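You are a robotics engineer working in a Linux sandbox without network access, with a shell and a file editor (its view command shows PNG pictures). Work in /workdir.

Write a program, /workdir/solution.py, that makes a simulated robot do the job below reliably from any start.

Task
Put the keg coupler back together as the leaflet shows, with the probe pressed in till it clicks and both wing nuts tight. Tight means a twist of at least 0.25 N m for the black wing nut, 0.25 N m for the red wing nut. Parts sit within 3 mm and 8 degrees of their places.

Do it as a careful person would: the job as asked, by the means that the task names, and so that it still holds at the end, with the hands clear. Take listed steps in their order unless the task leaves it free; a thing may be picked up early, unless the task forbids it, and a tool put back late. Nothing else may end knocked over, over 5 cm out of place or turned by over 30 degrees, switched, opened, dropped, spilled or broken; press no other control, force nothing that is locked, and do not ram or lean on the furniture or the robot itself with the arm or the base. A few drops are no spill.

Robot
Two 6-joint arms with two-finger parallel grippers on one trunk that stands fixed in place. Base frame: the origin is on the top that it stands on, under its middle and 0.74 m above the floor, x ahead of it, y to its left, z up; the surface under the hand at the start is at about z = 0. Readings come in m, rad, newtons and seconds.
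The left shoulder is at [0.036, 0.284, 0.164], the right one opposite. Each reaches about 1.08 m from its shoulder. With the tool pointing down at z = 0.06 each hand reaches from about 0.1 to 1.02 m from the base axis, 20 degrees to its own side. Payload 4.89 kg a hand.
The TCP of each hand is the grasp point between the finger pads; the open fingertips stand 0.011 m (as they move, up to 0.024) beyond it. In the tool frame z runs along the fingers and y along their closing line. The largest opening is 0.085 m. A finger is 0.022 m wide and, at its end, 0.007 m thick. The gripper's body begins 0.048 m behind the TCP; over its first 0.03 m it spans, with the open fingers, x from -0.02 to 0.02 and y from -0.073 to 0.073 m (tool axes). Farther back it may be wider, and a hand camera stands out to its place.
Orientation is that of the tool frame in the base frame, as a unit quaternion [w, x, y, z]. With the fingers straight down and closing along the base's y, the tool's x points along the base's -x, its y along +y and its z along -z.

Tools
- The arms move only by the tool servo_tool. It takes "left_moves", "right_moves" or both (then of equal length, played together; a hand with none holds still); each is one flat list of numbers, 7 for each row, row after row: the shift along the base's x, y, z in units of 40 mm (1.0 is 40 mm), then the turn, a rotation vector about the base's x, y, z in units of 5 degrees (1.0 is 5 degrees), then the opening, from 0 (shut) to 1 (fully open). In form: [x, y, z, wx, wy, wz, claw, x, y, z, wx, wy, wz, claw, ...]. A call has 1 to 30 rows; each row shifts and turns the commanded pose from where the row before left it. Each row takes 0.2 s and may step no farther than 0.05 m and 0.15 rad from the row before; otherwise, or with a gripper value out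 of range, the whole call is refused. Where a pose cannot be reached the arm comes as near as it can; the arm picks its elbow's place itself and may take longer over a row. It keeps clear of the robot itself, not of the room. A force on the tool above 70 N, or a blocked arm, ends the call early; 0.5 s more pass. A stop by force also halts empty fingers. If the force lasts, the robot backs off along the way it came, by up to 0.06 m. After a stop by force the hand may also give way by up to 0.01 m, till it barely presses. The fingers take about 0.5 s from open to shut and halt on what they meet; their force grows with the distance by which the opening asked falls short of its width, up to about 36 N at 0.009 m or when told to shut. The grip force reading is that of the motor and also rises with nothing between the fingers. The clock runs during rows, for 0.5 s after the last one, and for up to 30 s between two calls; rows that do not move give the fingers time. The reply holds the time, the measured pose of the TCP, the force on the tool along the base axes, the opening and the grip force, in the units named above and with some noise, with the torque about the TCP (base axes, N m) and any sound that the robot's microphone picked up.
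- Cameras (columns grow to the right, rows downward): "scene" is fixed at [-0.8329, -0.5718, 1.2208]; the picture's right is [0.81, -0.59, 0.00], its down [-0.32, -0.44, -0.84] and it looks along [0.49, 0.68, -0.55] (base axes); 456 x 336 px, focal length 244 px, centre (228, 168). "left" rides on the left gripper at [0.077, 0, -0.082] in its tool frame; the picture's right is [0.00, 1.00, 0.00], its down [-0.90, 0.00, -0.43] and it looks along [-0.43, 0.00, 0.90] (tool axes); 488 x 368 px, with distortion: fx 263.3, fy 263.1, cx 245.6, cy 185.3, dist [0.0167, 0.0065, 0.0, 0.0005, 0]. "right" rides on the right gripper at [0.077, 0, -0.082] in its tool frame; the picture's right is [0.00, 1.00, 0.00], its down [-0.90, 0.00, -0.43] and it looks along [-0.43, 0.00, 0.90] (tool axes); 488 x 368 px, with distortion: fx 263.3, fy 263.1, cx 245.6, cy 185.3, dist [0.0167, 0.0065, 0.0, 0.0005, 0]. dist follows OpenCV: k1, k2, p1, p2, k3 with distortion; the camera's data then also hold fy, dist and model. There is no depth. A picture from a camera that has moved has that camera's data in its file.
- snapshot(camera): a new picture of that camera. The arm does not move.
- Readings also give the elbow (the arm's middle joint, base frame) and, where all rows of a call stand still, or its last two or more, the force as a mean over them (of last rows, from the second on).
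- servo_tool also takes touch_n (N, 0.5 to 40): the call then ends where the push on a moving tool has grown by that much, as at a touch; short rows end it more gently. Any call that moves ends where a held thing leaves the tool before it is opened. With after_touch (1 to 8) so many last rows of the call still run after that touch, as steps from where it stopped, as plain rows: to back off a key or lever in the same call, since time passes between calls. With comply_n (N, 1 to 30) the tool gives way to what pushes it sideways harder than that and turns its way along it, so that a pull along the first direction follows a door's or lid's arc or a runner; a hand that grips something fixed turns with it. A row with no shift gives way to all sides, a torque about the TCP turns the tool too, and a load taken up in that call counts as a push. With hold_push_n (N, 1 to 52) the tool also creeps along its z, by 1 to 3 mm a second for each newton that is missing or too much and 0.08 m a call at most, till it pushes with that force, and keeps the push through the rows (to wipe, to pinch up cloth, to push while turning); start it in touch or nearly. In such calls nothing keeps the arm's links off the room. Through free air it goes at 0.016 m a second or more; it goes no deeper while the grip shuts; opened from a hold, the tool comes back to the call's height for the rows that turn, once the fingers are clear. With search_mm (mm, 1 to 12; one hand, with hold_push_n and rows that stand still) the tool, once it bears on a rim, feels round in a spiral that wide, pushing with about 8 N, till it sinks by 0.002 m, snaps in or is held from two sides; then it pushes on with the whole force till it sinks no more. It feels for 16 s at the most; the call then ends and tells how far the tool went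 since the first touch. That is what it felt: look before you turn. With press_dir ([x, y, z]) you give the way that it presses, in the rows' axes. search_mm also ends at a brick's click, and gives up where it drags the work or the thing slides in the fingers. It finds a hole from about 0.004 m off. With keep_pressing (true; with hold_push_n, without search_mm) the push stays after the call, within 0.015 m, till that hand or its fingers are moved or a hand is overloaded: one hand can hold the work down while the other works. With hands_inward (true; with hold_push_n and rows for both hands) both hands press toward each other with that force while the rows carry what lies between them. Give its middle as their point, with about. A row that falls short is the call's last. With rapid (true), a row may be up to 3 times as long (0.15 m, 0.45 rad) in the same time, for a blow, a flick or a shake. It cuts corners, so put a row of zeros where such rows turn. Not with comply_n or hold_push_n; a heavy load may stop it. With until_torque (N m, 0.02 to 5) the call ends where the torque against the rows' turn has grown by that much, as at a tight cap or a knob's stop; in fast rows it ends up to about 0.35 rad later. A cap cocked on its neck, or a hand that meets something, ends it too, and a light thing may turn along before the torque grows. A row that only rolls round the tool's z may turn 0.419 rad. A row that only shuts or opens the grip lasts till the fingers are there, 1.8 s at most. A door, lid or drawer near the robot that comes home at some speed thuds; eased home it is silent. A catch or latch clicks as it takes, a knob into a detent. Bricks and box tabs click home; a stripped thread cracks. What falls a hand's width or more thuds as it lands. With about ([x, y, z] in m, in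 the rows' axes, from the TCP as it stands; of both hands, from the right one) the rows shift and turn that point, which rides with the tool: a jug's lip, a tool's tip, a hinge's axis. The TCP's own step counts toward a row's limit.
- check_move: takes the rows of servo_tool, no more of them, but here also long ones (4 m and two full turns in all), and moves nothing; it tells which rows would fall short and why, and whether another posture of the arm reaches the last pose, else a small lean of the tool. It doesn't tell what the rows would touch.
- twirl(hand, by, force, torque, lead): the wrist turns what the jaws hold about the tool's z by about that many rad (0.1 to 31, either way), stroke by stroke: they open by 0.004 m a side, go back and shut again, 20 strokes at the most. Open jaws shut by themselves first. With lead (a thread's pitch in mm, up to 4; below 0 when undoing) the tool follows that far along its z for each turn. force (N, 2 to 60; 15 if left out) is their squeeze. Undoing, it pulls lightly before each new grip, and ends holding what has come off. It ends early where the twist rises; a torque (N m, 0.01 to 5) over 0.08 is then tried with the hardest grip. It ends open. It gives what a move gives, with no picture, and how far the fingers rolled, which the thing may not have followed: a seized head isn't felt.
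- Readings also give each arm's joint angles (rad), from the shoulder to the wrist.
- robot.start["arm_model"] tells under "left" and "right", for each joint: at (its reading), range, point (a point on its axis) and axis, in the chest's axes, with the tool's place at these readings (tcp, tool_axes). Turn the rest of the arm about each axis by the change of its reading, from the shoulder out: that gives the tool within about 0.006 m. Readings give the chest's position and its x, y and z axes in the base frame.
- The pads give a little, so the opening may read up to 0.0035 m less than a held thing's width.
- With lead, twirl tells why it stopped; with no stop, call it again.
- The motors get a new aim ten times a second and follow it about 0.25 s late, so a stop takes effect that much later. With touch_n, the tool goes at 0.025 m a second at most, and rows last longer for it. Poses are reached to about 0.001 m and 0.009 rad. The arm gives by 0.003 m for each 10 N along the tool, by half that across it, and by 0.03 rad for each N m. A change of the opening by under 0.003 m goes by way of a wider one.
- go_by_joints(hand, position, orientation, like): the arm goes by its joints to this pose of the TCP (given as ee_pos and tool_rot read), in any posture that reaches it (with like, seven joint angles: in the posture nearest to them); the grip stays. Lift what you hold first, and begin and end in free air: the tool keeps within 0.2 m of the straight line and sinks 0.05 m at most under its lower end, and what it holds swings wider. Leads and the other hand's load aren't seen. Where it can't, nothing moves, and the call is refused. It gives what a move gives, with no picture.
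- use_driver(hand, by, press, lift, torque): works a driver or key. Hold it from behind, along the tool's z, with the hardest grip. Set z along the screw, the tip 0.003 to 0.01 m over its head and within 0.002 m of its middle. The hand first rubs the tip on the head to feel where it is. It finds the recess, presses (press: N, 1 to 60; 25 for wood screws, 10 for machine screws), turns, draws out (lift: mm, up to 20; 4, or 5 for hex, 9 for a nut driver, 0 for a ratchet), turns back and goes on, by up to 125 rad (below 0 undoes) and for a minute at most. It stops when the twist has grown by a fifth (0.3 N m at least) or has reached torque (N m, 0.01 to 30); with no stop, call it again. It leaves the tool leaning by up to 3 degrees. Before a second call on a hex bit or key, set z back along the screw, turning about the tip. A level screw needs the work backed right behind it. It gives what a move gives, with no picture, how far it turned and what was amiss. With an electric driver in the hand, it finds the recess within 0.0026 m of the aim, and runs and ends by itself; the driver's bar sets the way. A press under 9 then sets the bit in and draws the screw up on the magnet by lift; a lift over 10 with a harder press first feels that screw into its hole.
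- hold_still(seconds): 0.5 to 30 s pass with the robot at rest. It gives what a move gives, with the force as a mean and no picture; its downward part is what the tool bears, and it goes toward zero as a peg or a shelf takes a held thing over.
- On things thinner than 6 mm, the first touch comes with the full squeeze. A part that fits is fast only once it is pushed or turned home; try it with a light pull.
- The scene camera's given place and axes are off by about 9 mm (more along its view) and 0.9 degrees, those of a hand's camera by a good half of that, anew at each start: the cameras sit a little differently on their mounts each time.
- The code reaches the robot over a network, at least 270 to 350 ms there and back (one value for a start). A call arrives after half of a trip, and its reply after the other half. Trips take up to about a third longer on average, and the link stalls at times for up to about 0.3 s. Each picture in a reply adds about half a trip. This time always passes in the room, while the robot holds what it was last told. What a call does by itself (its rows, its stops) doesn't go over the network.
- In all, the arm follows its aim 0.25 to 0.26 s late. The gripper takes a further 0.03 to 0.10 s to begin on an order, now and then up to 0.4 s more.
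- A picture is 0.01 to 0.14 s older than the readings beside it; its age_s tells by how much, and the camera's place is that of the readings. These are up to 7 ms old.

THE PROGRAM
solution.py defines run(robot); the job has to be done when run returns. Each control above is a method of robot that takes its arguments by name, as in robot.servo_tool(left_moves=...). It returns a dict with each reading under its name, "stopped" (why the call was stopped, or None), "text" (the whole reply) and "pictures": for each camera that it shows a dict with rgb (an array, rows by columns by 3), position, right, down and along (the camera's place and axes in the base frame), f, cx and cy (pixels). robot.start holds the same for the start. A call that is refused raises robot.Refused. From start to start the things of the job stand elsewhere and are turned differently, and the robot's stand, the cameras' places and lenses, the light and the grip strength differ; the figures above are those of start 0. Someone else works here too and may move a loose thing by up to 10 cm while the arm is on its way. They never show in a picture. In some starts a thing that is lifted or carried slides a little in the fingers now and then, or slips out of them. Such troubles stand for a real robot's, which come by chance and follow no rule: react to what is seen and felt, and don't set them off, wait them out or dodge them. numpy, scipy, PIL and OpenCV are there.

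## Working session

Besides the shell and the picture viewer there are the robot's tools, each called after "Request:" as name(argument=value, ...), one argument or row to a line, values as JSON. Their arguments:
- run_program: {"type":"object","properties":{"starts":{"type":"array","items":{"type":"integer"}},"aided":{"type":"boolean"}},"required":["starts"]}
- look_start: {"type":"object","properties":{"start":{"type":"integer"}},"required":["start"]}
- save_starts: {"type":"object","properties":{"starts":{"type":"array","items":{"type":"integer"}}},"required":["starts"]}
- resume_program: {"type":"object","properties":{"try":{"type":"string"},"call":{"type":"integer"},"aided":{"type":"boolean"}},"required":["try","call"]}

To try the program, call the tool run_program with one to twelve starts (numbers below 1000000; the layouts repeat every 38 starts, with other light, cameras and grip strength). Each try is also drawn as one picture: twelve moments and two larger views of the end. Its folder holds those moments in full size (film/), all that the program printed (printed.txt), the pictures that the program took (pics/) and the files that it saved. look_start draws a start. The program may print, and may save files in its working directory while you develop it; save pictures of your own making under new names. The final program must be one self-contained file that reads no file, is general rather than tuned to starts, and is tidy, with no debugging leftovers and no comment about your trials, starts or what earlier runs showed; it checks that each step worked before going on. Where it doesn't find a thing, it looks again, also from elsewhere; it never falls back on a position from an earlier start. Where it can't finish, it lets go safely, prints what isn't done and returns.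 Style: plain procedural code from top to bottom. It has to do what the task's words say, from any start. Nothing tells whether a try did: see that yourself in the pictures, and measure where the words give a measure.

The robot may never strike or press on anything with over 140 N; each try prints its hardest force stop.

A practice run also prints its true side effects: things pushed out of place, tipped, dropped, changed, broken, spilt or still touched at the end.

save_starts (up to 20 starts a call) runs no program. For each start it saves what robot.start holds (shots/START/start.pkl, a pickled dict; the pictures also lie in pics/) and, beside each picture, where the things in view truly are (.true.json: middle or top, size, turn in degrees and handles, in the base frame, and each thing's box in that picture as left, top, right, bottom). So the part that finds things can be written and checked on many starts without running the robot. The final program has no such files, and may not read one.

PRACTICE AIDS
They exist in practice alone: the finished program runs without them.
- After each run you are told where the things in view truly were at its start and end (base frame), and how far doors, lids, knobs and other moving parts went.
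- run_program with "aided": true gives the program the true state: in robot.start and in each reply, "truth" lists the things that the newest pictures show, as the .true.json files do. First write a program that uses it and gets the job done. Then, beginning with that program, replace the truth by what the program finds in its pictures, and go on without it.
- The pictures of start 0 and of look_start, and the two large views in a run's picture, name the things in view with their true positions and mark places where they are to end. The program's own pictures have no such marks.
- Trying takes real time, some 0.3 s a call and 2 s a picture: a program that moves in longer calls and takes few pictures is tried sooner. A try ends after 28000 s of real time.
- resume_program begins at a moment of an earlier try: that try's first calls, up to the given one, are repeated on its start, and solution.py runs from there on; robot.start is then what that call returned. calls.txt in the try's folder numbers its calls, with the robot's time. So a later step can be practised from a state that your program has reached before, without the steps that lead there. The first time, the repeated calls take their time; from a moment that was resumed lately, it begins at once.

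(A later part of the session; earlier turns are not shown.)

```bash
cd /workdir; wc -l src/*.py; cat b.sh; cat src/d_assembly.py
```

```text
  251 src/a_geometry.py
  513 src/b_vision.py
  291 src/c_motion.py
  806 src/d_assembly.py
 1861 total
#!/bin/bash
cd /workdir; cat src/[a-z]_*.py dev/hook.py "$@" > solution.py && python -c "import solution"


# ---------------------------------------------------------------- the leaflet's steps

# For each part in turn: its seat, the height of its foot where it first meets the work, and where it is safely in.
ORDER = [('probe', (0, 0, 45.8), BODY_TOP, 85),
         ('ball', (0, 0, 100), PROBE_TOP, 128),
         ('retainer', (0, 0, 115), PROBE_TOP, 123),
         ('tailpiece', (0, 0, 126.5), 130, 128.3),
         ('black nut', (0, 0, 117), 163.5, 124.5),
         ('valve', (0, GAS_PORT, 65.5), GAS_TOP, 77),
         ('tailpiece', (0, GAS_PORT, 83), 86.5, 84.8),
         ('red nut', (0, GAS_PORT, 73), 120, 80.3)]
# The same with how far each step has come: the part that is in, where its part was last, the grasps that failed and
# the places where no finger got at a part.
steps = []


def begin_steps():
    parts.clear()
    steps[:] = [dict(number=number, kind=kind, seat=np.array(seat, float), entry=entry, inside=inside,
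                     part=None, threaded=False, done=False, last=np.array(seat, float), failed=[], dismissed=[])
                for number, (kind, seat, entry, inside) in enumerate(ORDER)]


def missing_kinds():
    return list((Counter(step['kind'] for step in steps) - Counter(part['kind'] for part in parts)).elements())


# ---------------------------------------------------------------- finding a part from close by

def hands_for(place):
    """The hands that can work at a place, the better one first: the nearer, unless the place is close to its foot."""
    spans = {hand: norm((apply(coupler, place) - arms[hand]['foot'])[:2]) for hand in HANDS}
    able = [hand for hand in HANDS if spans[hand] < 720]
    return sorted(able, key=lambda hand: (spans[hand] < ELBOW_ROOM, spans[hand]))


def look_round(robot, place, distance, yaw=0, but=None):
    """A picture of a place from above and one at a slant."""
    for hand in hands_for(place):
        call_on(robot, hand)
        with suppress(NoWay):
            first = look_at(robot, hand, place, yaw, STRAIGHT_DOWN, distance, but=but)
            return [first, look_at(robot, hand, place, yaw, -15, distance - 20, [first], but)]
    raise NoWay('no hand has a view of the place')


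def in_view(part, shots, bodies):
    """Whether the pictures would show enough of a part to tell if it is there."""
    counts = [len(edge_points(PARTS[part['kind']], part['pose'], shot, bodies)[0]) for shot in shots]
    return np.mean(counts) > (30 if len(shots) > 1 else 20)


def review(shots, middle, reach, dismissed):
    """Bring what is known of the loose parts in an area up to date."""
    for part in loose():
        kind = part['kind']
        if norm((place_of(part) - middle)[:2]) < reach:
            others = screens() + [body_of(other) for other in loose() if other is not part]
            if in_view(part, shots, others):
                part['pose'], score = refit(kind, part['pose'], shots, others)
                if score < 0.7 * SEEN:
                    forget(part)
    find_parts(shots, missing_kinds(), middle[:2], (reach, reach), dismissed)


def survey(shots, dismissed):
    """Add the loose parts that these pictures show anywhere on the table."""
    find_parts(shots, missing_kinds(), apply(inv(coupler), (290, 0, 0))[:2], (330, 540), dismissed)


def side_yaw(place):
    """A yaw at which the camera sees a place from the side that faces the middle of the table."""
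    return -80 * np.sign(apply(coupler, place)[1])


def search_spots(last):
    """Places to look at, each with a distance and a yaw: round the coupler's foot, then over the whole table twice."""
    def nearest_first(spots):
        return sorted(spots, key=lambda spot: norm((spot - last)[:2]))

    close = nearest_first(np.array([(x, y, 0) for x in (-45, 45) for y in (-75, 45)]))
    wide = [(x, y, 0) for x in (90, 240, 390, 540) for y in range(-400, 401, 200) if x > 90 or abs(y) < 400]
    wide = nearest_first(spot for spot in apply(inv(coupler), wide) if openness(spot, [fixtures['leaflet']]) > 30)
    return ([(spot, 220, 0) for spot in close] + [(spot, 320, 0) for spot in wide]
            + [(spot, 320, side_yaw(spot)) for spot in wide])


def locate(robot, step):
    """A loose part for this step as it lies now, and the close pictures that show it."""
    kind, dismissed = step['kind'], list(step['dismissed'])
    last = step['last'] * (1, 1, 0)
    searches = [(last, 320, 0), FIRST_VIEWS + OTHER_VIEWS, *search_spots(last)]
    while searches and len(dismissed) < 12:
        if loose(kind):
            part = min(loose(kind), key=lambda part: tilt_of(part['pose']))
            place = place_of(part)
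            for distance, yaw in ((220, 0), (180, side_yaw(place))):
                shots = look_round(robot, place, distance, yaw, but=part)
                if not perched(part):
                    forget(part)
                review(shots, place, 120, dismissed)
                for found in loose(kind):
                    if norm(place_of(found) - place) < 35:
                        return found, shots
            dismissed.append((kind, place))
            searches.insert(0, (place * (1, 1, 0), 320, 0))
        elif isinstance(searches[0], list):
            survey(overview(robot, searches.pop(0)), dismissed)
        else:
            spot, distance, yaw = searches.pop(0)
            with suppress(NoWay):
                review(look_round(robot, spot, distance, yaw), spot, distance / 2, dismissed)
    raise Lost(f'the {kind} is nowhere to be seen')


# ---------------------------------------------------------------- picking up

# For each part: the height at which it is held, its width there, how far the fingertips reach past that point,
# and, where it matters, the turns of the hand against the part that suit this grip.
NUT_GRIPS = [(11, 34, 6, (0, -15, 15, -30, 30)), (18, 58, 6, (90,))]
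GRIPS = {'probe': [(68, 24.4, 10, None), (28, 20, 7, None)],
         'ball': [(6, 12, 4, None)],
         'retainer': [(13, 21, 4.5, None)],
         'tailpiece': [(22, 10.4, 7, None), (27, 10.4, 7, None)],
         'valve': [(18.5, 21, 4.5, None)],
         'black nut': NUT_GRIPS,
         'red nut': NUT_GRIPS}
# Grips that serve only to turn a part over.
STEM_GRIPS = {'retainer': [(3.5, 13.4, 4, None)], 'valve': [(6, 9.8, 4, None)]}
PITCHES = (-36, -28, -15, 0, 15, 25, 35, 45, 52)
STEEPEST = 66
# The lean at which a part that is put down does not yet fall over.
STEADY = {'probe': 5, 'ball': 180, 'retainer': 20, 'tailpiece': 32, 'valve': 5, 'black nut': 25, 'red nut': 25}
HOVER = frame((0, 0, -40))
SQUEEZE = 9


def wrapped(angle):
    return (angle + 180) % 360 - 180


def askew(angle):
    """The least turn that makes up for this one in a thing that looks the same after half a turn."""
    return (angle + 90) % 180 - 90


def awkwardness(yaw, pitch):
    return (yaw / 110) ** 2 + abs(pitch) / 20


def upright_pitch(load):
    """The hand's pitch at which what it holds stands upright."""
    return np.degrees(np.arctan2(load['pose'][0, 2], -load['pose'][2, 2]))


def upward(pose):
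    return [raised(pose, height) for height in range(0, 130, 16)]


def room_cost(poses, bodies, load):
    """What a tight spot costs the hand, or None where it has no room. The first pose may come close to the floor."""
    widths = load['width'], load['opening']
    if clearance(poses[:1], bodies, 0.7, widths) < 0.7:
        return None
    room = clearance([raised(pose, 6) for pose in poses], bodies, 6, widths)
    if room < 1.2 or clearance([raised(poses[-1], 250)], bodies, HEADROOM + 2, widths) < HEADROOM + 2:
        return None
    return (6 - room) ** 2 / 5


def seatings(step, load, bodies):
    """(cost, tool pose) pairs that stand the load on its seat and leave the hand room, the best first."""
    upright, pitch = inv(load['pose']), upright_pitch(load)
    if abs(pitch) > STEEPEST:
        return iter(())
    yaw = numbers_of(upright)[5]
    headings = (90, -90) if step['kind'] == 'probe' else np.arange(-150, 151, 30) - yaw
    lift = max(0, step['inside'] - step['seat'][2] - 2)
    options = [(awkwardness(wrapped(yaw + heading), pitch), placed(spin(heading), step['seat']) @ upright)
               for heading in headings]
    return best_first(options, lambda tool: room_cost(upward(raised(tool, lift)), bodies, load))


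def standing(load, spot, yaw, pitch):
    """The tool's pose, turned like this, at which its load or else its fingers are down on the table at a spot."""
    pose = centred(load['kind'], pointing(yaw, pitch) @ load['pose'], spot)
    tool = dropped(load['kind'], pose) @ inv(load['pose'])
    lowest = min(apply(tool, shape['corners'])[:, 2].min() for shape in fingers(load['width'], load['opening']))
    return raised(tool, max(0, 1 - lowest))


def lean_cost(kind, lean):
    """What it costs to put a part down, leaning by this much, and to take it again."""
    if abs(lean) <= STEADY[kind]:
        return 6 + 6 * abs(lean) / STEADY[kind]
    return 24 + max(0, abs(lean) - 85) / 4


def landings(load):
    """(cost, pitch) pairs at which the hand can put its load down on the bare table, the best first."""
    kind, lean = load['kind'], upright_pitch(load)

    def extra_cost(pitch):
        tool = standing(load, (200, 0, 0), 0, pitch)
        fall = (tool @ load['pose'] - dropped(kind, tool @ load['pose']))[2, 3]
        return fall if clearance([tool], [(TABLE, HERE)], 0.9, (load['opening'],)) >= 0.9 and fall < 6 else None

    pitches = np.clip(lean, -STEEPEST, STEEPEST) * np.linspace(1, 0, 11)
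    return best_first([(lean_cost(kind, pitch - lean) + abs(pitch) / 40, pitch) for pitch in {*pitches}], extra_cost)


def on_rim(part):
    return part['kind'].endswith('nut') and 60 < tilt_of(part['pose']) < 120


def grasps(step, part):
    """Ways to take a part, the best first. Each has the tool's pose and the load that the hand then holds."""
    if on_rim(part):
        return ()
    kind, pose = part['kind'], part['pose']
    bodies = obstacles(part)
    pitches = (0,) if perched(part) else PITCHES
    options = []
    for height, width, reach, turns in GRIPS[kind] + (STEM_GRIPS.get(kind, []) if tilt_of(pose) > 120 else []):
        if 8 < tilt_of(pose) < 172:
            base, turns = np.degrees(np.arctan2(pose[1, 2], pose[0, 2])), (0,)
        else:
            base = heading_of(pose) if turns else 0
        for turn, half, pitch in itertools.product(turns or range(0, 180, 15), (0, 180), pitches):
            yaw = wrapped(base + turn + half)
            tool = placed(pointing(yaw, pitch), apply(pose, (0, 0, height)))
            held = inv(tool) @ (centred(kind, tool @ DOWN, tool[:3, 3]) if kind == 'ball' else pose)
            lean = upright_pitch(dict(pose=held))
            least = abs(lean) / 20 if abs(lean) <= STEEPEST else lean_cost(kind, abs(lean) - STEEPEST)
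            for side, depth, margin in itertools.product((0, -3.5, 3.5, -7, 7), {reach, 2.5, 8}, (6, 3.5)):
                shift = np.array((side, 0, depth - fingertip(width)))
                cost = (awkwardness(yaw, pitch) + least + abs(side) / 5 + abs(depth - reach) / 2 + (6 - margin) / 3
                        + (abs(turn) / 30 if turns else 0))
                load = dict(kind=kind, pose=placed(held, held[:3, 3] - shift), height=height, width=width,
                            opening=width + 2 * margin)
                options.append((cost, dict(tool=tool @ frame(shift), load=load, turn=(yaw, pitch), least=least)))

    def extra_cost(grasp):
        tool, load = grasp['tool'], grasp['load']
        astray = [tool @ frame((x, 0, 1.2)) for x in (-1.2, 1.2)]
        if clearance(astray, [body_of(part)], 0.2, (load['width'] + 1.5, load['opening'])) < 0.2:
            return None
        back = approach(tool)
        here = room_cost(back, bodies, load)
        snags = (overlap(PARTS[kind]['pieces'], stop @ load['pose'], bodies, 1.5) for stop in back[1:])
        if here is None or not perched(part) and any(snags):
            return None
        there = min(next(ways, (99, None))[0] for ways in (seatings(step, load, bodies), landings(load)))
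        blind = hidden(place_of(part)[None], (tool @ HOVER @ CAMERA)[:3, 3], bodies)[0]
        return here + there + 3 * blind - grasp['least']

    return (grasp for _, grasp in best_first(options, extra_cost))


def approach(tool):
    """Poses on the hand's way to a pose and back: along its fingers, and straight up from there."""
    return [tool, *between(tool, tool @ HOVER, [0.5]), *upward(tool @ HOVER)]


def useful_shifts(part):
    """Shifts that bring a part into the open or tip a nut off its rim, each with its cost and a height to push at."""
    pieces, pose = body_of(part)
    if on_rim(part):
        return [(0, -30 * pose[:3, 2] * (1, 1, 0), 24)]
    bodies = obstacles(part)
    walls = [(BODY if shapes is fixtures['station'][0] else shapes, at) for shapes, at in bodies if shapes is not TABLE]
    middle = place_of(part)
    lift = (0, 0, 6 if floor_under(corners_of(part['kind'], pose)).any() else 3)
    shifts = []
    for heading, length in itertools.product(range(0, 360, 20), (45, 25, 12)):
        way = spin(heading)[:3, 0]
        room = min(openness(middle + length * way, walls), 60)
        snags = (overlap(pieces, frame(far * way + lift) @ pose, bodies, 2.5) for far in range(length, 0, -5))
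        if room > min(openness(middle, walls) + 3, 45) and not any(snags):
            x, y, _ = apply(coupler, middle + length * way)
            shifts.append((np.hypot(x - 280, abs(y) - 180) / 25 - room / 3, length * way, 2.5))
    return shifts


def tops_of(part):
    """Places on top of a part: over its middle and near its ends."""
    pieces, pose = body_of(part)
    for share in (1, 0.2, 1.8):
        line = apply(pose, share * middle_of(part['kind'], HERE)) + np.outer(range(80), (0, 0, 1))
        yield from line[np.min([outside(shape, apply(inv(pose), line)) for shape in pieces], axis=0) < 0][-1:]


def nudges(part):
    """Straight ways, as (start, end), along which the shut fingertips push a part or else roll it, the best first."""
    pieces, pose = body_of(part)
    bodies, tops = obstacles(part), list(tops_of(part))
    outline = apply(pose, np.vstack([shape['points'] for shape in pieces]))
    tips = box((-11, 11), (-11, 11), (fingertip(0) - 6, fingertip(0)))['corners']
    options = []
    for cost, shift, height in useful_shifts(part):
        way, up = shift / norm(shift), np.array((0, 0, 1))
        across = np.cross(up, way)
        sides = (outline @ across).min() + np.ptp(outline @ across) * np.array((0.5, 0.15, 0.85))
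        rears = [(outline[abs(outline @ across - side) < 14] @ way).min() * way + side * across for side in sides]
        for yaw, pitch in itertools.product(range(-165, 166, 15), (0, -15, 15, -30, 30, 45, 58)):
< truncated lines 316-477 >
...    return cost

    for _, option in itertools.islice(best_first(options, extra_cost), 80):
        tool = standing(load, *option)
        if try_travel(robot, hand, raised(tool, 20), then=[tool]):
            feel(robot, hand, raised(tool, -8), 3, step=1.5)
            parts.append(dict(kind=kind, pose=load_pose(hand), fitted=False))
            release(robot, hand)
            return
    raise NoWay(f'there is no free spot for the {kind}')


def over_seat(hand, step, height):
    """The tool's pose that holds the load upright over its seat with its foot at this height."""
    held = arms[hand]['load']['pose']
    heading = heading_of(aim_of(hand) @ held)
    if step['kind'] == 'probe':
        heading = 90 * np.sign(heading)
    return placed(spin(heading), (*step['seat'][:2], height)) @ inv(held)


def count_as_in(step, pose):
    step['part'] = dict(kind=step['kind'], pose=placed(pose, step['seat']), fitted=True)
    parts.append(step['part'])


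def put_in(robot, hand, step):
    """Carry the load to its seat, lower it till it is in and let go."""
    load = arms[hand]['load']
    kind, high = step['kind'], step['entry'] + 22
    for _, tool in seatings(step, load, obstacles()):
        if try_travel(robot, hand, raised(tool, high - step['seat'][2]), then=[tool]):
            break
    else:
        raise NoWay(f'the {kind} has to be taken in another grip')
    regard_load(robot, hand)
    glide(robot, hand, over_seat(hand, step, step['entry'] + 6), pace=10)
    feel(robot, hand, over_seat(hand, step, step['seat'][2] - 3), 3, step=1.5)
    if holds(hand) and load_pose(hand)[2, 3] > step['inside']:
        servo(robot, hand, [aim_of(hand)], hold_push_n=6, search_mm=4, press_dir=[0, 0, -1])
    if not holds(hand):
        raise Mishap(f'the {kind} has slipped out')
    if load_pose(hand)[2, 3] > step['inside']:
        glide(robot, hand, raised(aim_of(hand), high - load_pose(hand)[2, 3]), pace=10)
        raise Mishap(f'the {kind} does not go in')
    count_as_in(step, load_pose(hand))
    release(robot, hand)


# ---------------------------------------------------------------- checking a seat

def seen_on_seat(step, shots, above, needed=SEEN):
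    """Fit a part's pose to the pictures; gives whether it is upright on its seat, or at most so far above it."""
    kind, part = step['kind'], step['part']
    bodies = screens(part)
    poses = [placed(spin(heading), step['seat'] + (0, 0, height)) for height in np.arange(-2, above + 3, 2)
             for heading in ([0] if kind in ROUND else range(0, 180, 5))]
    poses.sort(key=lambda pose: -agreement(PARTS[kind], pose, shots, bodies)[0, 0])
    spreads = 0.3, 0.3, 3, 3, 3, 0.01 if kind in ROUND else 10
    pose, score = best_fit(settle(kind, pose, shots, bodies, spreads, (4, 3, 2, 1.5)) for pose in poses[:3])
    offset = pose[:3, 3] - step['seat']
    part['pose'] = placed(spin(heading_of(pose)), step['seat'] + (0, 0, np.clip(offset[2], 0, above)))
    return score > needed and norm(offset[:2]) < 2.5 and -3 < offset[2] < above and tilt_of(pose) < 7


def take_back(step):
    forget(step['part'])
    step.update(part=None, done=False)


def check_seat(robot, step, shots=(), above=2.5):
    """Make sure that a part is on its seat, or at most so far above it; if not, it counts as loose again."""
    kind, expected = step['kind'], heading_of(step['part']['pose'])
    if shots and seen_on_seat(step, shots, above):
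        if kind in ROUND or abs(askew(heading_of(step['part']['pose']) - expected)) < 15:
            return
    shots = look_round(robot, middle_of(kind, frame(step['seat'])), 160, but=step['part'])
    if seen_on_seat(step, shots, above, SEEN * (0.75 if kind == 'black nut' else 1)):
        return
    if step['threaded']:
        raise Mishap(f'the {kind} does not sit as it should')
    take_back(step)
    perches = [placed(spin(heading) @ frame(turn=(0, tilt, 0)), step['seat'] + (0, 0, height))
               for height in np.arange(0, step['entry'] - step['seat'][2] + 4, 4)
               for tilt in (0, 12, 25) for heading in range(0, 360, 15)]
    perches.sort(key=lambda pose: -proof(kind, pose, shots, screens()))
    pose, score = best_fit(settle(kind, pose, shots, screens(), (4, 4, 4, 10, 10, 10), (6, 4, 3, 2, 1.5))
                           for pose in perches[:10])
    if score > SEEN:
        parts.append(dict(kind=kind, pose=pose, fitted=False))
    raise Mishap(f'the {kind} is not on its seat')


def look_into_probe(robot):
    """The brightness across the probe's bore where the ball comes to lie, as logarithms."""
    hand = hands_for((0, 0, 0))[0]
    call_on(robot, hand)
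    shot = look_at(robot, hand, (0, 0, PROBE_TOP), 0, STRAIGHT_DOWN, 130, but=steps[0]['part'])
    points = floor_grid((0, 0), (3.5, 3.5), 0.5).reshape(-1, 3) + (0, 0, 108)
    return np.log(sample(shot['rgb'].mean(2), project(shot, points)[None]) + 10)


def check_ball(robot, step):
    """Make sure that the probe's bore no longer looks as it did when empty."""
    if abs(look_into_probe(robot) - step['empty']).mean() < 0.4:
        take_back(step)
        raise Mishap('the ball is not in the probe')


# ---------------------------------------------------------------- pressing the probe home

PROBE_WIDTH = 24.4
COLLAR_TOP = 52.5


def press_probe(robot, hand, step):
    """Grip the probe with the fingertips on its collar, square the flats to the rails and press till it clicks."""
    def grip(yaw, foot):
        return placed(pointing(yaw), (0, 0, foot + COLLAR_TOP + fingertip(PROBE_WIDTH)))

    pose, home = step['part']['pose'], step['seat'][2]
    yaw = askew(heading_of(pose) - 90)
    travel(robot, hand, grip(yaw, pose[2, 3] + 45), PROBE_WIDTH + 8)
    feel(robot, hand, grip(yaw, pose[2, 3] + 2), 5, step=4)
    if tool_pose(hand)[2, 3] > grip(0, pose[2, 3] + 8)[2, 3]:
        raise Mishap('the fingers met the probe')
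    shut_on(robot, hand, PROBE_WIDTH)
    if abs(yaw) > 1:
        roll(robot, hand, -yaw, 4)
    clicked = 'snap' in feel(robot, hand, grip(0, home - 15), 34)['text']
    proud = tool_pose(hand)[2, 3] - grip(0, home)[2, 3]
    set_opening(robot, hand, PROBE_WIDTH + 6)
    glide(robot, hand, grip(0, home + 50), pace=20)
    if abs(proud) > (4 if clicked else 1):
        raise Mishap('the probe does not go home')
    step['part']['pose'] = placed(spin(90), step['seat'])


# ---------------------------------------------------------------- screwing a nut down

NUT_WIDTH = 34
NUT_OPENING = 41
# The twist in N m at which a nut is snug, and the push in N, at least 20 mm from its axis, that makes it tight.
SNUG, TIGHT = 0.18, 23


def nut_grip(step, yaw):
    return placed(pointing(yaw), (*step['seat'][:2], step['part']['pose'][2, 3] + 7 + fingertip(NUT_WIDTH)))


def plan_stroke(hand, step):
    """The yaws at which the longest free clockwise stroke begins and ends, with the fingers between the wings."""
    bodies = obstacles(step['part'])
    yaws = np.arange(105, -166, -3) if hand == 'left' else np.arange(165, -106, -3)
    turns = [clearance([nut_grip(step, yaw)], bodies, 2, (NUT_WIDTH,)) >= 2 for yaw in yaws] + [False]
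    opens = [clearance(upward(nut_grip(step, yaw))[:3], bodies, 1.5, (NUT_WIDTH, NUT_OPENING)) >= 1.5 for yaw in yaws]
    strokes = []
    for first, start in enumerate(yaws):
        off = askew(start - heading_of(step['part']['pose']))
        if abs(off) <= 41 and opens[first]:
            strokes += [((start - yaws[last]) * (1 - (off / 70) ** 2), start, yaws[last])
                        for last in range(first + 1, turns.index(False, first)) if opens[last]]
    if not strokes:
        raise NoWay(f'there is no room to turn the {step["kind"]}')
    return max(strokes)[1:]


def stroke(robot, hand, step):
    """Grip the nut, turn it as far as the hand can or till it is snug, and let go; gives whether it is snug."""
    start, end = plan_stroke(hand, step)
    if norm((aim_of(hand)[:3, 3] - step['seat'])[:2]) > 5 or arms[hand]['opening'] != NUT_OPENING:
        travel(robot, hand, raised(nut_grip(step, start), 45), NUT_OPENING)
    elif abs(turn := start - numbers_of(aim_of(hand))[5]) > 10:
        roll(robot, hand, turn, 20)
    glide(robot, hand, raised(nut_grip(step, start), 22), pace=20)
    if feel(robot, hand, nut_grip(step, start), 8, step=5)['stopped']:
        raise Mishap(f'the fingers met the {step["kind"]}')
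    set_opening(robot, hand, NUT_WIDTH - SQUEEZE)
    snug = bool(roll(robot, hand, end - start, 15, hold_push_n=5, until_torque=SNUG)['stopped'])
    end = numbers_of(aim_of(hand))[5]
    step['threaded'] = True
    step['part']['pose'] = step['part']['pose'] @ spin(end - start)
    set_opening(robot, hand, NUT_OPENING)
    glide(robot, hand, raised(nut_grip(step, end), 26), pace=20)
    return snug


def wing_pushes(step):
    """Straight ways, as (start, end), along which the shut fingertips push a wing clockwise, the best first."""
    nut = step['part']['pose']
    bodies = obstacles(step['part'])
    options = []
    for wing, turn in itertools.product((0, 180), (0, 90, 180, 270)):
        along, across = (13, 11) if turn % 180 else (11, 13)
        start, end = (nut @ spin(wing) @ placed(pointing(turn), (20.5 + along, y, 8 + fingertip(0)))
                      for y in (across + 7, across - 12))
        options.append((awkwardness(numbers_of(start)[5], 0) + (0 if turn % 180 else 0.5), (start, end)))

    def extra_cost(push):
        room = clearance([*upward(push[0]), *evenly(*push, 5, 5), *upward(push[1])], bodies, 8, (0,))
        return (8 - room) ** 2 / 8 if room > 2 else None

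    return (push for _, push in best_first(options, extra_cost))


def tighten(robot, hand, step):
    """Push a wing with the shut fingertips; gives whether the nut withstands the whole push."""
    for start, end in wing_pushes(step):
        if try_travel(robot, hand, raised(start, 45), 0, then=[start, end]):
            if feel(robot, hand, start, 6, step=5)['stopped']:
                raise Mishap(f'the fingers met the {step["kind"]}')
            tight = 'as much as was asked' in str(feel(robot, hand, end, TIGHT, step=0.8)['stopped'])
            back = between(aim_of(hand), start, [0.6])[0]
            glide(robot, hand, back, raised(back, 45), pace=15)
            return tight
    raise NoWay(f'there is no room to push a wing of the {step["kind"]}')


def screw_down(robot, hand, step):
    """Turn the nut stroke by stroke till it is snug and push it tight; a last stroke undoes the lean from that push."""
    snug = tight = False
    for _ in range(30):
        check_seat(robot, step, [take_picture(robot, hand)], 10)
        call_on(robot, hand)
        if snug:
            snug, tight = False, tighten(robot, hand, step)
        else:
            snug = stroke(robot, hand, step)
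            if snug and tight:
                return
            tight = False
    raise Mishap(f'the {step["kind"]} does not get tight')


# ---------------------------------------------------------------- the job

def clear_coupler(robot, step):
    """Take any other loose part off the coupler."""
    for part in loose():
        if perched(part) and part['kind'] != step['kind']:
            its_step = next(other for other in steps if other['kind'] == part['kind'])
            set_down(robot, pick_up(robot, its_step, part, look_round(robot, place_of(part), 200, but=part)))


def do_step(robot, step):
    """Do one step of the leaflet, or what is left of it, and check it."""
    kind = step['kind']
    clear_coupler(robot, step)
    if kind == 'ball' and 'empty' not in step:
        step['empty'] = look_into_probe(robot)
    if step['part']:
        hand = hands_for(step['seat'])[0]
        call_on(robot, hand)
        look_at(robot, hand, place_of(step['part']), 0, 0, 150, but=step['part'])
    else:
        part, shots = locate(robot, step)
        step['last'] = part['pose'][:3, 3]
        hand = pick_up(robot, step, part, shots)
        put_in(robot, hand, step)
    if kind == 'probe':
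        check_seat(robot, step, [take_picture(robot, hand)], 34)
        call_on(robot, hand)
        press_probe(robot, hand, step)
    elif kind == 'ball':
        check_ball(robot, step)
    elif kind.endswith('nut'):
        screw_down(robot, hand, step)
        check_seat(robot, step)
    else:
        check_seat(robot, step, [take_picture(robot, hand)])
    step['done'] = True


def let_go(robot, hand):
    """Lower the load where it is till it bears on something, and let go."""
    feel(robot, hand, raised(aim_of(hand), -load_pose(hand)[2, 3] - 20), 3, step=4)
    release(robot, hand)


def free_hand(robot, hand, step):
    """After a mishap: put down whatever is still held, or else open the fingers and draw back."""
    for put_away in (set_down, let_go):
        with suppress(Mishap):
            if holds(hand):
                put_away(robot, hand)
                return
    if arms[hand]['load']:
        step['last'] = load_pose(hand)[:3, 3]
        if not step['part'] and norm((step['last'] - step['seat'])[:2]) < 15 and step['last'][2] > step['seat'][2] - 9:
            count_as_in(step, load_pose(hand))
        arms[hand]['load'] = None
    widths = (round(arms[hand]['width']),)
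    if clearance([tool_pose(hand)], obstacles(), HEADROOM, widths) < HEADROOM:
        set_opening(robot, hand, max(arms[hand]['width'] + 7, arms[hand]['opening']))
        glide(robot, hand, aim_of(hand) @ HOVER, pace=20)


def doubt_below(step):
    """After a mishap at an empty seat, have the loose-fitting part under that seat checked again."""
    below = steps[step['number'] - 1]
    if not step['part'] and below['kind'] in ROUND and not any(map(perched, loose())):
        below['done'] = False


def assemble(robot):
    """Work through the leaflet; a step that goes wrong is tried again from how things then are."""
    patience = 24
    while patience > 0 and (left := [step for step in steps if not step['done']]):
        try:
            do_step(robot, left[0])
        except Mishap as mishap:
            print(mishap)
            patience -= 12 if isinstance(mishap, Lost) else 1
            for hand in HANDS:
                with suppress(Mishap):
                    free_hand(robot, hand, left[0])
            doubt_below(left[0])


def run(robot):
    note(robot.start)
    begin_steps()
    for hand in HANDS:
        arms[hand].update(aim=arms[hand]['reading'], opening=OPEN, load=None,
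                          foot=1000 * np.array(robot.start['arm_model'][hand]['point'][0]))
    for views in (FIRST_VIEWS, OTHER_VIEWS + FIRST_VIEWS):
        try:
            survey(get_bearings(robot, views), [])
        except Mishap as mishap:
            print(mishap)
        else:
            assemble(robot)
            break
    for hand in HANDS:
        with suppress(Mishap):
            travel(robot, hand, rest_pose(hand))
    left = [step['kind'] for step in steps if not step['done']]
    print('Not done: ' + ', '.join(left) if left else 'The coupler is back together.')
```

```bash
cd /workdir; cat src/c_motion.py
```

```text
# ---------------------------------------------------------------- moving

# The gap that a hand keeps on its way.
HEADROOM = 12
# How near a wrist may come to its arm's foot; any nearer and the elbow swings out over the table's rear edge.
ELBOW_ROOM = 250
TIGHT_MARGINS = 4, 215


def tool_pose(hand):
    return inv(coupler) @ arms[hand]['reading']


def aim_of(hand):
    return inv(coupler) @ arms[hand]['aim']


def pointing(yaw, pitch=0):
    return spin(yaw) @ frame(turn=(0, pitch, 0)) @ DOWN


def numbers_of(pose):
    """A tool's pose as its place, its swing away from straight down and its yaw."""
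    turn = Rotation.from_matrix((pose @ DOWN)[:3, :3])
    _, _, z, w = turn.as_quat(canonical=True)
    yaw = 2 * np.degrees(np.arctan2(z, w))
    swing = (turn * Rotation.from_rotvec((0, 0, -yaw), degrees=True)).as_rotvec(degrees=True)
    return np.r_[pose[:3, 3], swing[:2], yaw]


def between(first, second, shares):
    """Poses on the way between two; the yaw never goes round the back, where the wrist has its stop."""
    start, end = numbers_of(first), numbers_of(second)
    rows = [start + share * (end - start) for share in shares]
    return [frame(row[:3], (*row[3:5], 0)) @ pointing(row[5]) for row in rows]


def steps_for(first, second, length, angle):
    change = numbers_of(second) - numbers_of(first)
    return int(np.ceil(max(norm(change[:3]) / length, (norm(change[3:5]) + abs(change[5])) / angle, 1)))


def evenly(first, second, length, angle):
    count = steps_for(first, second, length, angle)
    return between(first, second, np.arange(1, count + 1) / count)


def rows_of(hand, poses):
    """The flat list of rows that takes the hand from its aim through these poses."""
    arm = arms[hand]
    poses = [arm['aim']] + [coupler @ pose for pose in poses]
    return [float(value) for first, second in zip(poses, poses[1:])
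            for value in (*(second - first)[:3, 3] / 40, *turn_between(first, second) / 5, arm['opening'] / OPEN)]


def servo(robot, hand, poses, **options):
    """Play a row for each pose and two still ones, and keep track of where the hand is then told to be."""
    arm = arms[hand]
    start, goal = arm['aim'], coupler @ poses[-1]
    rows = rows_of(hand, poses + poses[-1:] * 2)
    text = ''
    for first in range(0, len(rows), 210):
        try:
            reply = robot.servo_tool(**{hand + '_moves': rows[first:first + 210]}, **options)
        except robot.Refused as refusal:
            note(robot.hold_still(seconds=0.5))
            arm['aim'] = arm['reading']
            raise Mishap(f'the {hand} hand refused a move: {refusal}') from refusal
        text += reply['text']
        if reply['stopped']:
            break
    note(reply)
    way = (goal - start)[:3, 3]
    free = norm(arm['force']) < 2.5
    if reply['stopped'] and 'touch_n' in options and norm(way) > 0.1:
        arm['aim'] = placed(goal, start[:3, 3] + way * (way @ (arm['reading'] - start)[:3, 3]) / (way @ way))
    elif reply['stopped'] or 'hold_push_n' in options or steps_for(goal, arm['reading'], 3 if free else 12, 2) > 1:
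        arm['aim'] = arm['reading']
    elif free and norm(way) > 3:
        arm['aim'] = between(goal, arm['reading'], [0.25])[0]
    else:
        arm['aim'] = goal
    return dict(stopped=reply['stopped'], text=text)


def eased(first, second, pace):
    """Poses from one to the other that gather speed and slow down."""
    count = steps_for(first, second, pace, 8)
    speeds = np.convolve(np.ones(count), (0.4, 0.4, 0.2))
    return between(first, second, np.cumsum(speeds) / count)


def glide(robot, hand, *stops, pace=48):
    """Go through free air by these poses."""
    for _ in range(3):
        poses = [pose for leg in zip((aim_of(hand), *stops), stops) if steps_for(*leg, 0.1, 0.1) > 1
                 for pose in eased(*leg, pace)]
        stopped = poses and servo(robot, hand, poses)['stopped']
        if stopped:
            raise Mishap(f'the {hand} hand stopped: {stopped}')
        if steps_for(tool_pose(hand), stops[-1], 4, 2) == 1:
            return
        stops = stops[-1:]
    raise Mishap(f'the {hand} hand fell short')


def feel(robot, hand, goal, force, step=2):
    """Go slowly to a pose, or till the hand meets this force."""
    return servo(robot, hand, evenly(aim_of(hand), goal, step, 2), touch_n=force)


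def roll(robot, hand, angle, step, **options):
    """Turn the hand about its own axis; the angle counts as seen from above."""
    count = int(np.ceil(abs(angle) / step))
    return servo(robot, hand, [aim_of(hand) @ spin(-angle * k / count) for k in range(1, count + 1)], **options)


def set_opening(robot, hand, opening):
    arms[hand]['opening'] = float(np.clip(opening, 0, OPEN))
    servo(robot, hand, [aim_of(hand)])


def clearance(poses, bodies, enough, widths, load=None):
    """The least gap between a hand at these openings, with what it holds, and the bodies, over these poses."""
    pieces = fingers(*widths) + PALM
    for pose in poses:
        enough = gap(pieces, pose, bodies, enough)
        if load:
            enough = gap(PARTS[load['kind']]['pieces'], pose @ load['pose'], bodies, enough)
        if enough < 0:
            break
    return enough


def wrist_span(hand, pose):
    """How far the wrist is from the arm's foot at this pose of the tool, as seen from above."""
    return norm((apply(coupler @ pose, (0, 0, -242)) - arms[hand]['foot'])[:2])


def in_reach(robot, hand, stops, elbow_room):
    """Whether the arm can go through these poses from where it is."""
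    legs = list(zip([aim_of(hand)] + stops, stops))
    counts = np.array([steps_for(*leg, 60, 20) for leg in legs])
    counts = np.minimum(counts, 1 + counts * (30 - len(legs)) // counts.sum())
    poses = [pose for leg, count in zip(legs, counts) for pose in between(*leg, np.arange(1, count + 1) / count)]
    spans = [wrist_span(hand, pose) for pose in [aim_of(hand)] + poses]
    if min(spans) < min(elbow_room, spans[0] - 10) or abs(numbers_of(stops[-1])[5]) > 172:
        return False
    try:
        return 'every row is in reach' in robot.check_move(**{hand + '_moves': rows_of(hand, poses)})['text']
    except robot.Refused:
        return False


def way_to(robot, hand, goal, opening, then, headroom, elbow_room):
    """The stops of a way up, across and down to the goal, from which the hand can go on by these poses, or None.

    It runs as low as clears all known things and any loose thing that may have been moved."""
    start, arm, side = aim_of(hand), arms[hand], SIDES[hand]
    widths = (round(arm['width']),) if arm['load'] else (round(arm['width']), opening)
    bodies = obstacles() + [(TABLE, frame((0, 0, 90)))]
    detours = apply(inv(coupler), [(250, side * 170, 0), (330, 0, 330), (400, side * 200, 0)])
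    for corners in [[start, goal]] + [[start, placed(start, detour), placed(goal, detour), goal] for detour in detours]:
        for height in np.arange(min(start[2, 3], goal[2, 3]), 480, 25):
            over = [raised(pose, max(0, height - pose[2, 3])) for pose in corners]
            poses = over[:1] + [pose for leg in zip(over, over[1:]) for pose in evenly(*leg, 25, 12)]
            if clearance(poses, bodies, headroom, widths, arm['load']) >= headroom:
                if in_reach(robot, hand, over + [goal, *then], elbow_room):
                    return over + [goal]
                break
    return None


def try_travel(robot, hand, goal, opening=None, then=(), margins=(HEADROOM, ELBOW_ROOM)):
    """Take the hand to a pose if a way is free; it changes to the new opening only once it is up and clear."""
    arm = arms[hand]
    opening = arm['opening'] if opening is None else opening
    way = way_to(robot, hand, goal, opening, then, *margins)
    if way and opening != arm['opening']:
        glide(robot, hand, way[0])
        set_opening(robot, hand, opening)
    if way:
        glide(robot, hand, *way, pace=30 if arm['load'] else 48)
    return bool(way)


def travel(robot, hand, goal, opening=None):
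    """Take the hand to a pose that it has to get to, by a tight way if there is no other."""
    if not (try_travel(robot, hand, goal, opening) or try_travel(robot, hand, goal, opening, margins=TIGHT_MARGINS)):
        raise NoWay(f'no way is free for the {hand} hand')


def rest_pose(hand):
    return inv(coupler) @ placed(DOWN, (400, 290 * SIDES[hand], 370))


def call_on(robot, hand):
    """Give this hand the room: the other one goes to its side."""
    other = HANDS[hand == 'left']
    fixtures.pop('other arm', None)
    if norm((aim_of(other) - rest_pose(other))[:3, 3]) > 20:
        travel(robot, other, rest_pose(other))
    fixtures['other arm'] = SHOULDER, inv(coupler) @ frame(arms[other]['foot']) @ np.diag((1, SIDES[hand], 1, 1))


def best_first(options, extra_cost):
    """Yield (cost, option) pairs, cheapest first, working out extra costs only as needed; None rules an option out."""
    heap = [(cost, number, False, option) for number, (cost, option) in enumerate(options)]
    heapq.heapify(heap)
    while heap:
        cost, number, final, option = heapq.heappop(heap)
        if final:
            yield cost, option
        elif (extra := extra_cost(option)) is not None:
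            heapq.heappush(heap, (cost + extra, number, True, option))


# ---------------------------------------------------------------- looking

STRAIGHT_DOWN = 25.5
# Overviews for the left hand, mirrored for the right: the point looked at in the base frame, yaw, pitch and distance.
FIRST_VIEWS = [(250, 300, 0, STRAIGHT_DOWN, 430), (420, 130, 0, 0, 480), (190, 80, 0, STRAIGHT_DOWN, 430)]
OTHER_VIEWS = [(330, 380, -40, STRAIGHT_DOWN, 470), (380, 0, -50, 0, 480), (220, 0, -80, 10, 470)]


def view_pose(target, yaw, pitch, distance):
    """The tool's pose at which its camera looks at the target from this far."""
    camera = pointing(yaw, pitch) @ CAMERA
    return placed(camera, np.array(target) - distance * camera[:3, 2]) @ inv(CAMERA)


def look_at(robot, hand, target, yaw, pitch, distance, earlier=(), but=None):
    """A picture of the target, from a free pose near the one asked that sees it and differs from earlier ones."""
    target = np.array(target, float)
    around = target + np.vstack([circle(8, 4, count=6), (0, 0, 0)])
    bodies = obstacles() + [(TABLE, frame((0, 0, 90)))]

    def extra_cost(pose):
        camera = pose @ CAMERA
        if (any(camera[:3, 2] @ camera_of(shot)[:3, 2] > 0.94 for shot in earlier)
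                or clearance([pose, raised(pose, 50)], bodies, 14, (OPEN,)) < 14):
            return None
        return 10 * hidden(around, camera[:3, 3], obstacles(but)).mean()

    options = [(abs(new_yaw - yaw) / 60 + abs(new_pitch - pitch) / 20 + farther / 40,
                view_pose(target, new_yaw, new_pitch, distance + farther))
               for new_yaw in {yaw, *range(-150, 151, 30)} for new_pitch in {pitch, -15, 0, STRAIGHT_DOWN, 45}
               for farther in (0, 25, 50, 100, 150)]
    for _, pose in itertools.islice(best_first(options, extra_cost), 25):
        if try_travel(robot, hand, pose, OPEN):
            return take_picture(robot, hand)
    raise NoWay(f'the {hand} hand has no view of the place')


def overview(robot, views):
    """Pictures of the whole table from high above, with both hands."""
    shots = []
    for hand, side in SIDES.items():
        call_on(robot, hand)
        for x, y, yaw, pitch, distance in views:
            if try_travel(robot, hand, inv(coupler) @ view_pose((x, side * y, 0), side * yaw, pitch, distance), OPEN):
                shots.append(take_picture(robot, hand))
    return shots


def get_bearings(robot, views):
    """Find the coupler and the leaflet and calibrate both cameras; gives the pictures taken."""
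    coupler[:] = HERE
    fixtures.clear()
    fixtures.update(table=(TABLE, HERE), mast=(MAST, HERE))
    for hand in HANDS:
        arms[hand]['mount'] = CAMERA
        glide(robot, hand, raised(aim_of(hand), max(0, 380 - aim_of(hand)[2, 3])))
    shots = overview(robot, views)
    for hand in HANDS:
        pixels = np.vstack([shot['rgb'][20:230, 60:-60].reshape(-1, 3) for shot in shots_by(hand, shots)])
        arms[hand]['table'] = np.median(pixels, axis=0)
    coupler[:] = find_station(shots)
    calibrate(shots, (8, 6, 4, 3, 2, 2))
    fixtures.update(station=(STANDS + BODY, HERE), leaflet=find_leaflet(shots), mast=(MAST, inv(coupler)))
    for hand, side in (('right', -1), ('left', 1)):
        call_on(robot, hand)
        for y, yaw, pitch, distance in ((-60, 60 * side, STRAIGHT_DOWN, 200), (0, 0, STRAIGHT_DOWN, 170),
                                        (0, 0, -5, 150), (40, -70 * side, 5, 170)):
            shots.append(look_at(robot, hand, (0, y, 105), yaw, pitch, distance))
            calibrate(shots, (8, 5, 3, 2))
    if calibrate(shots, (2, 1.5, 1.5)) < SEEN:
        raise Mishap('the pictures of the coupler do not agree')
    return shots
```

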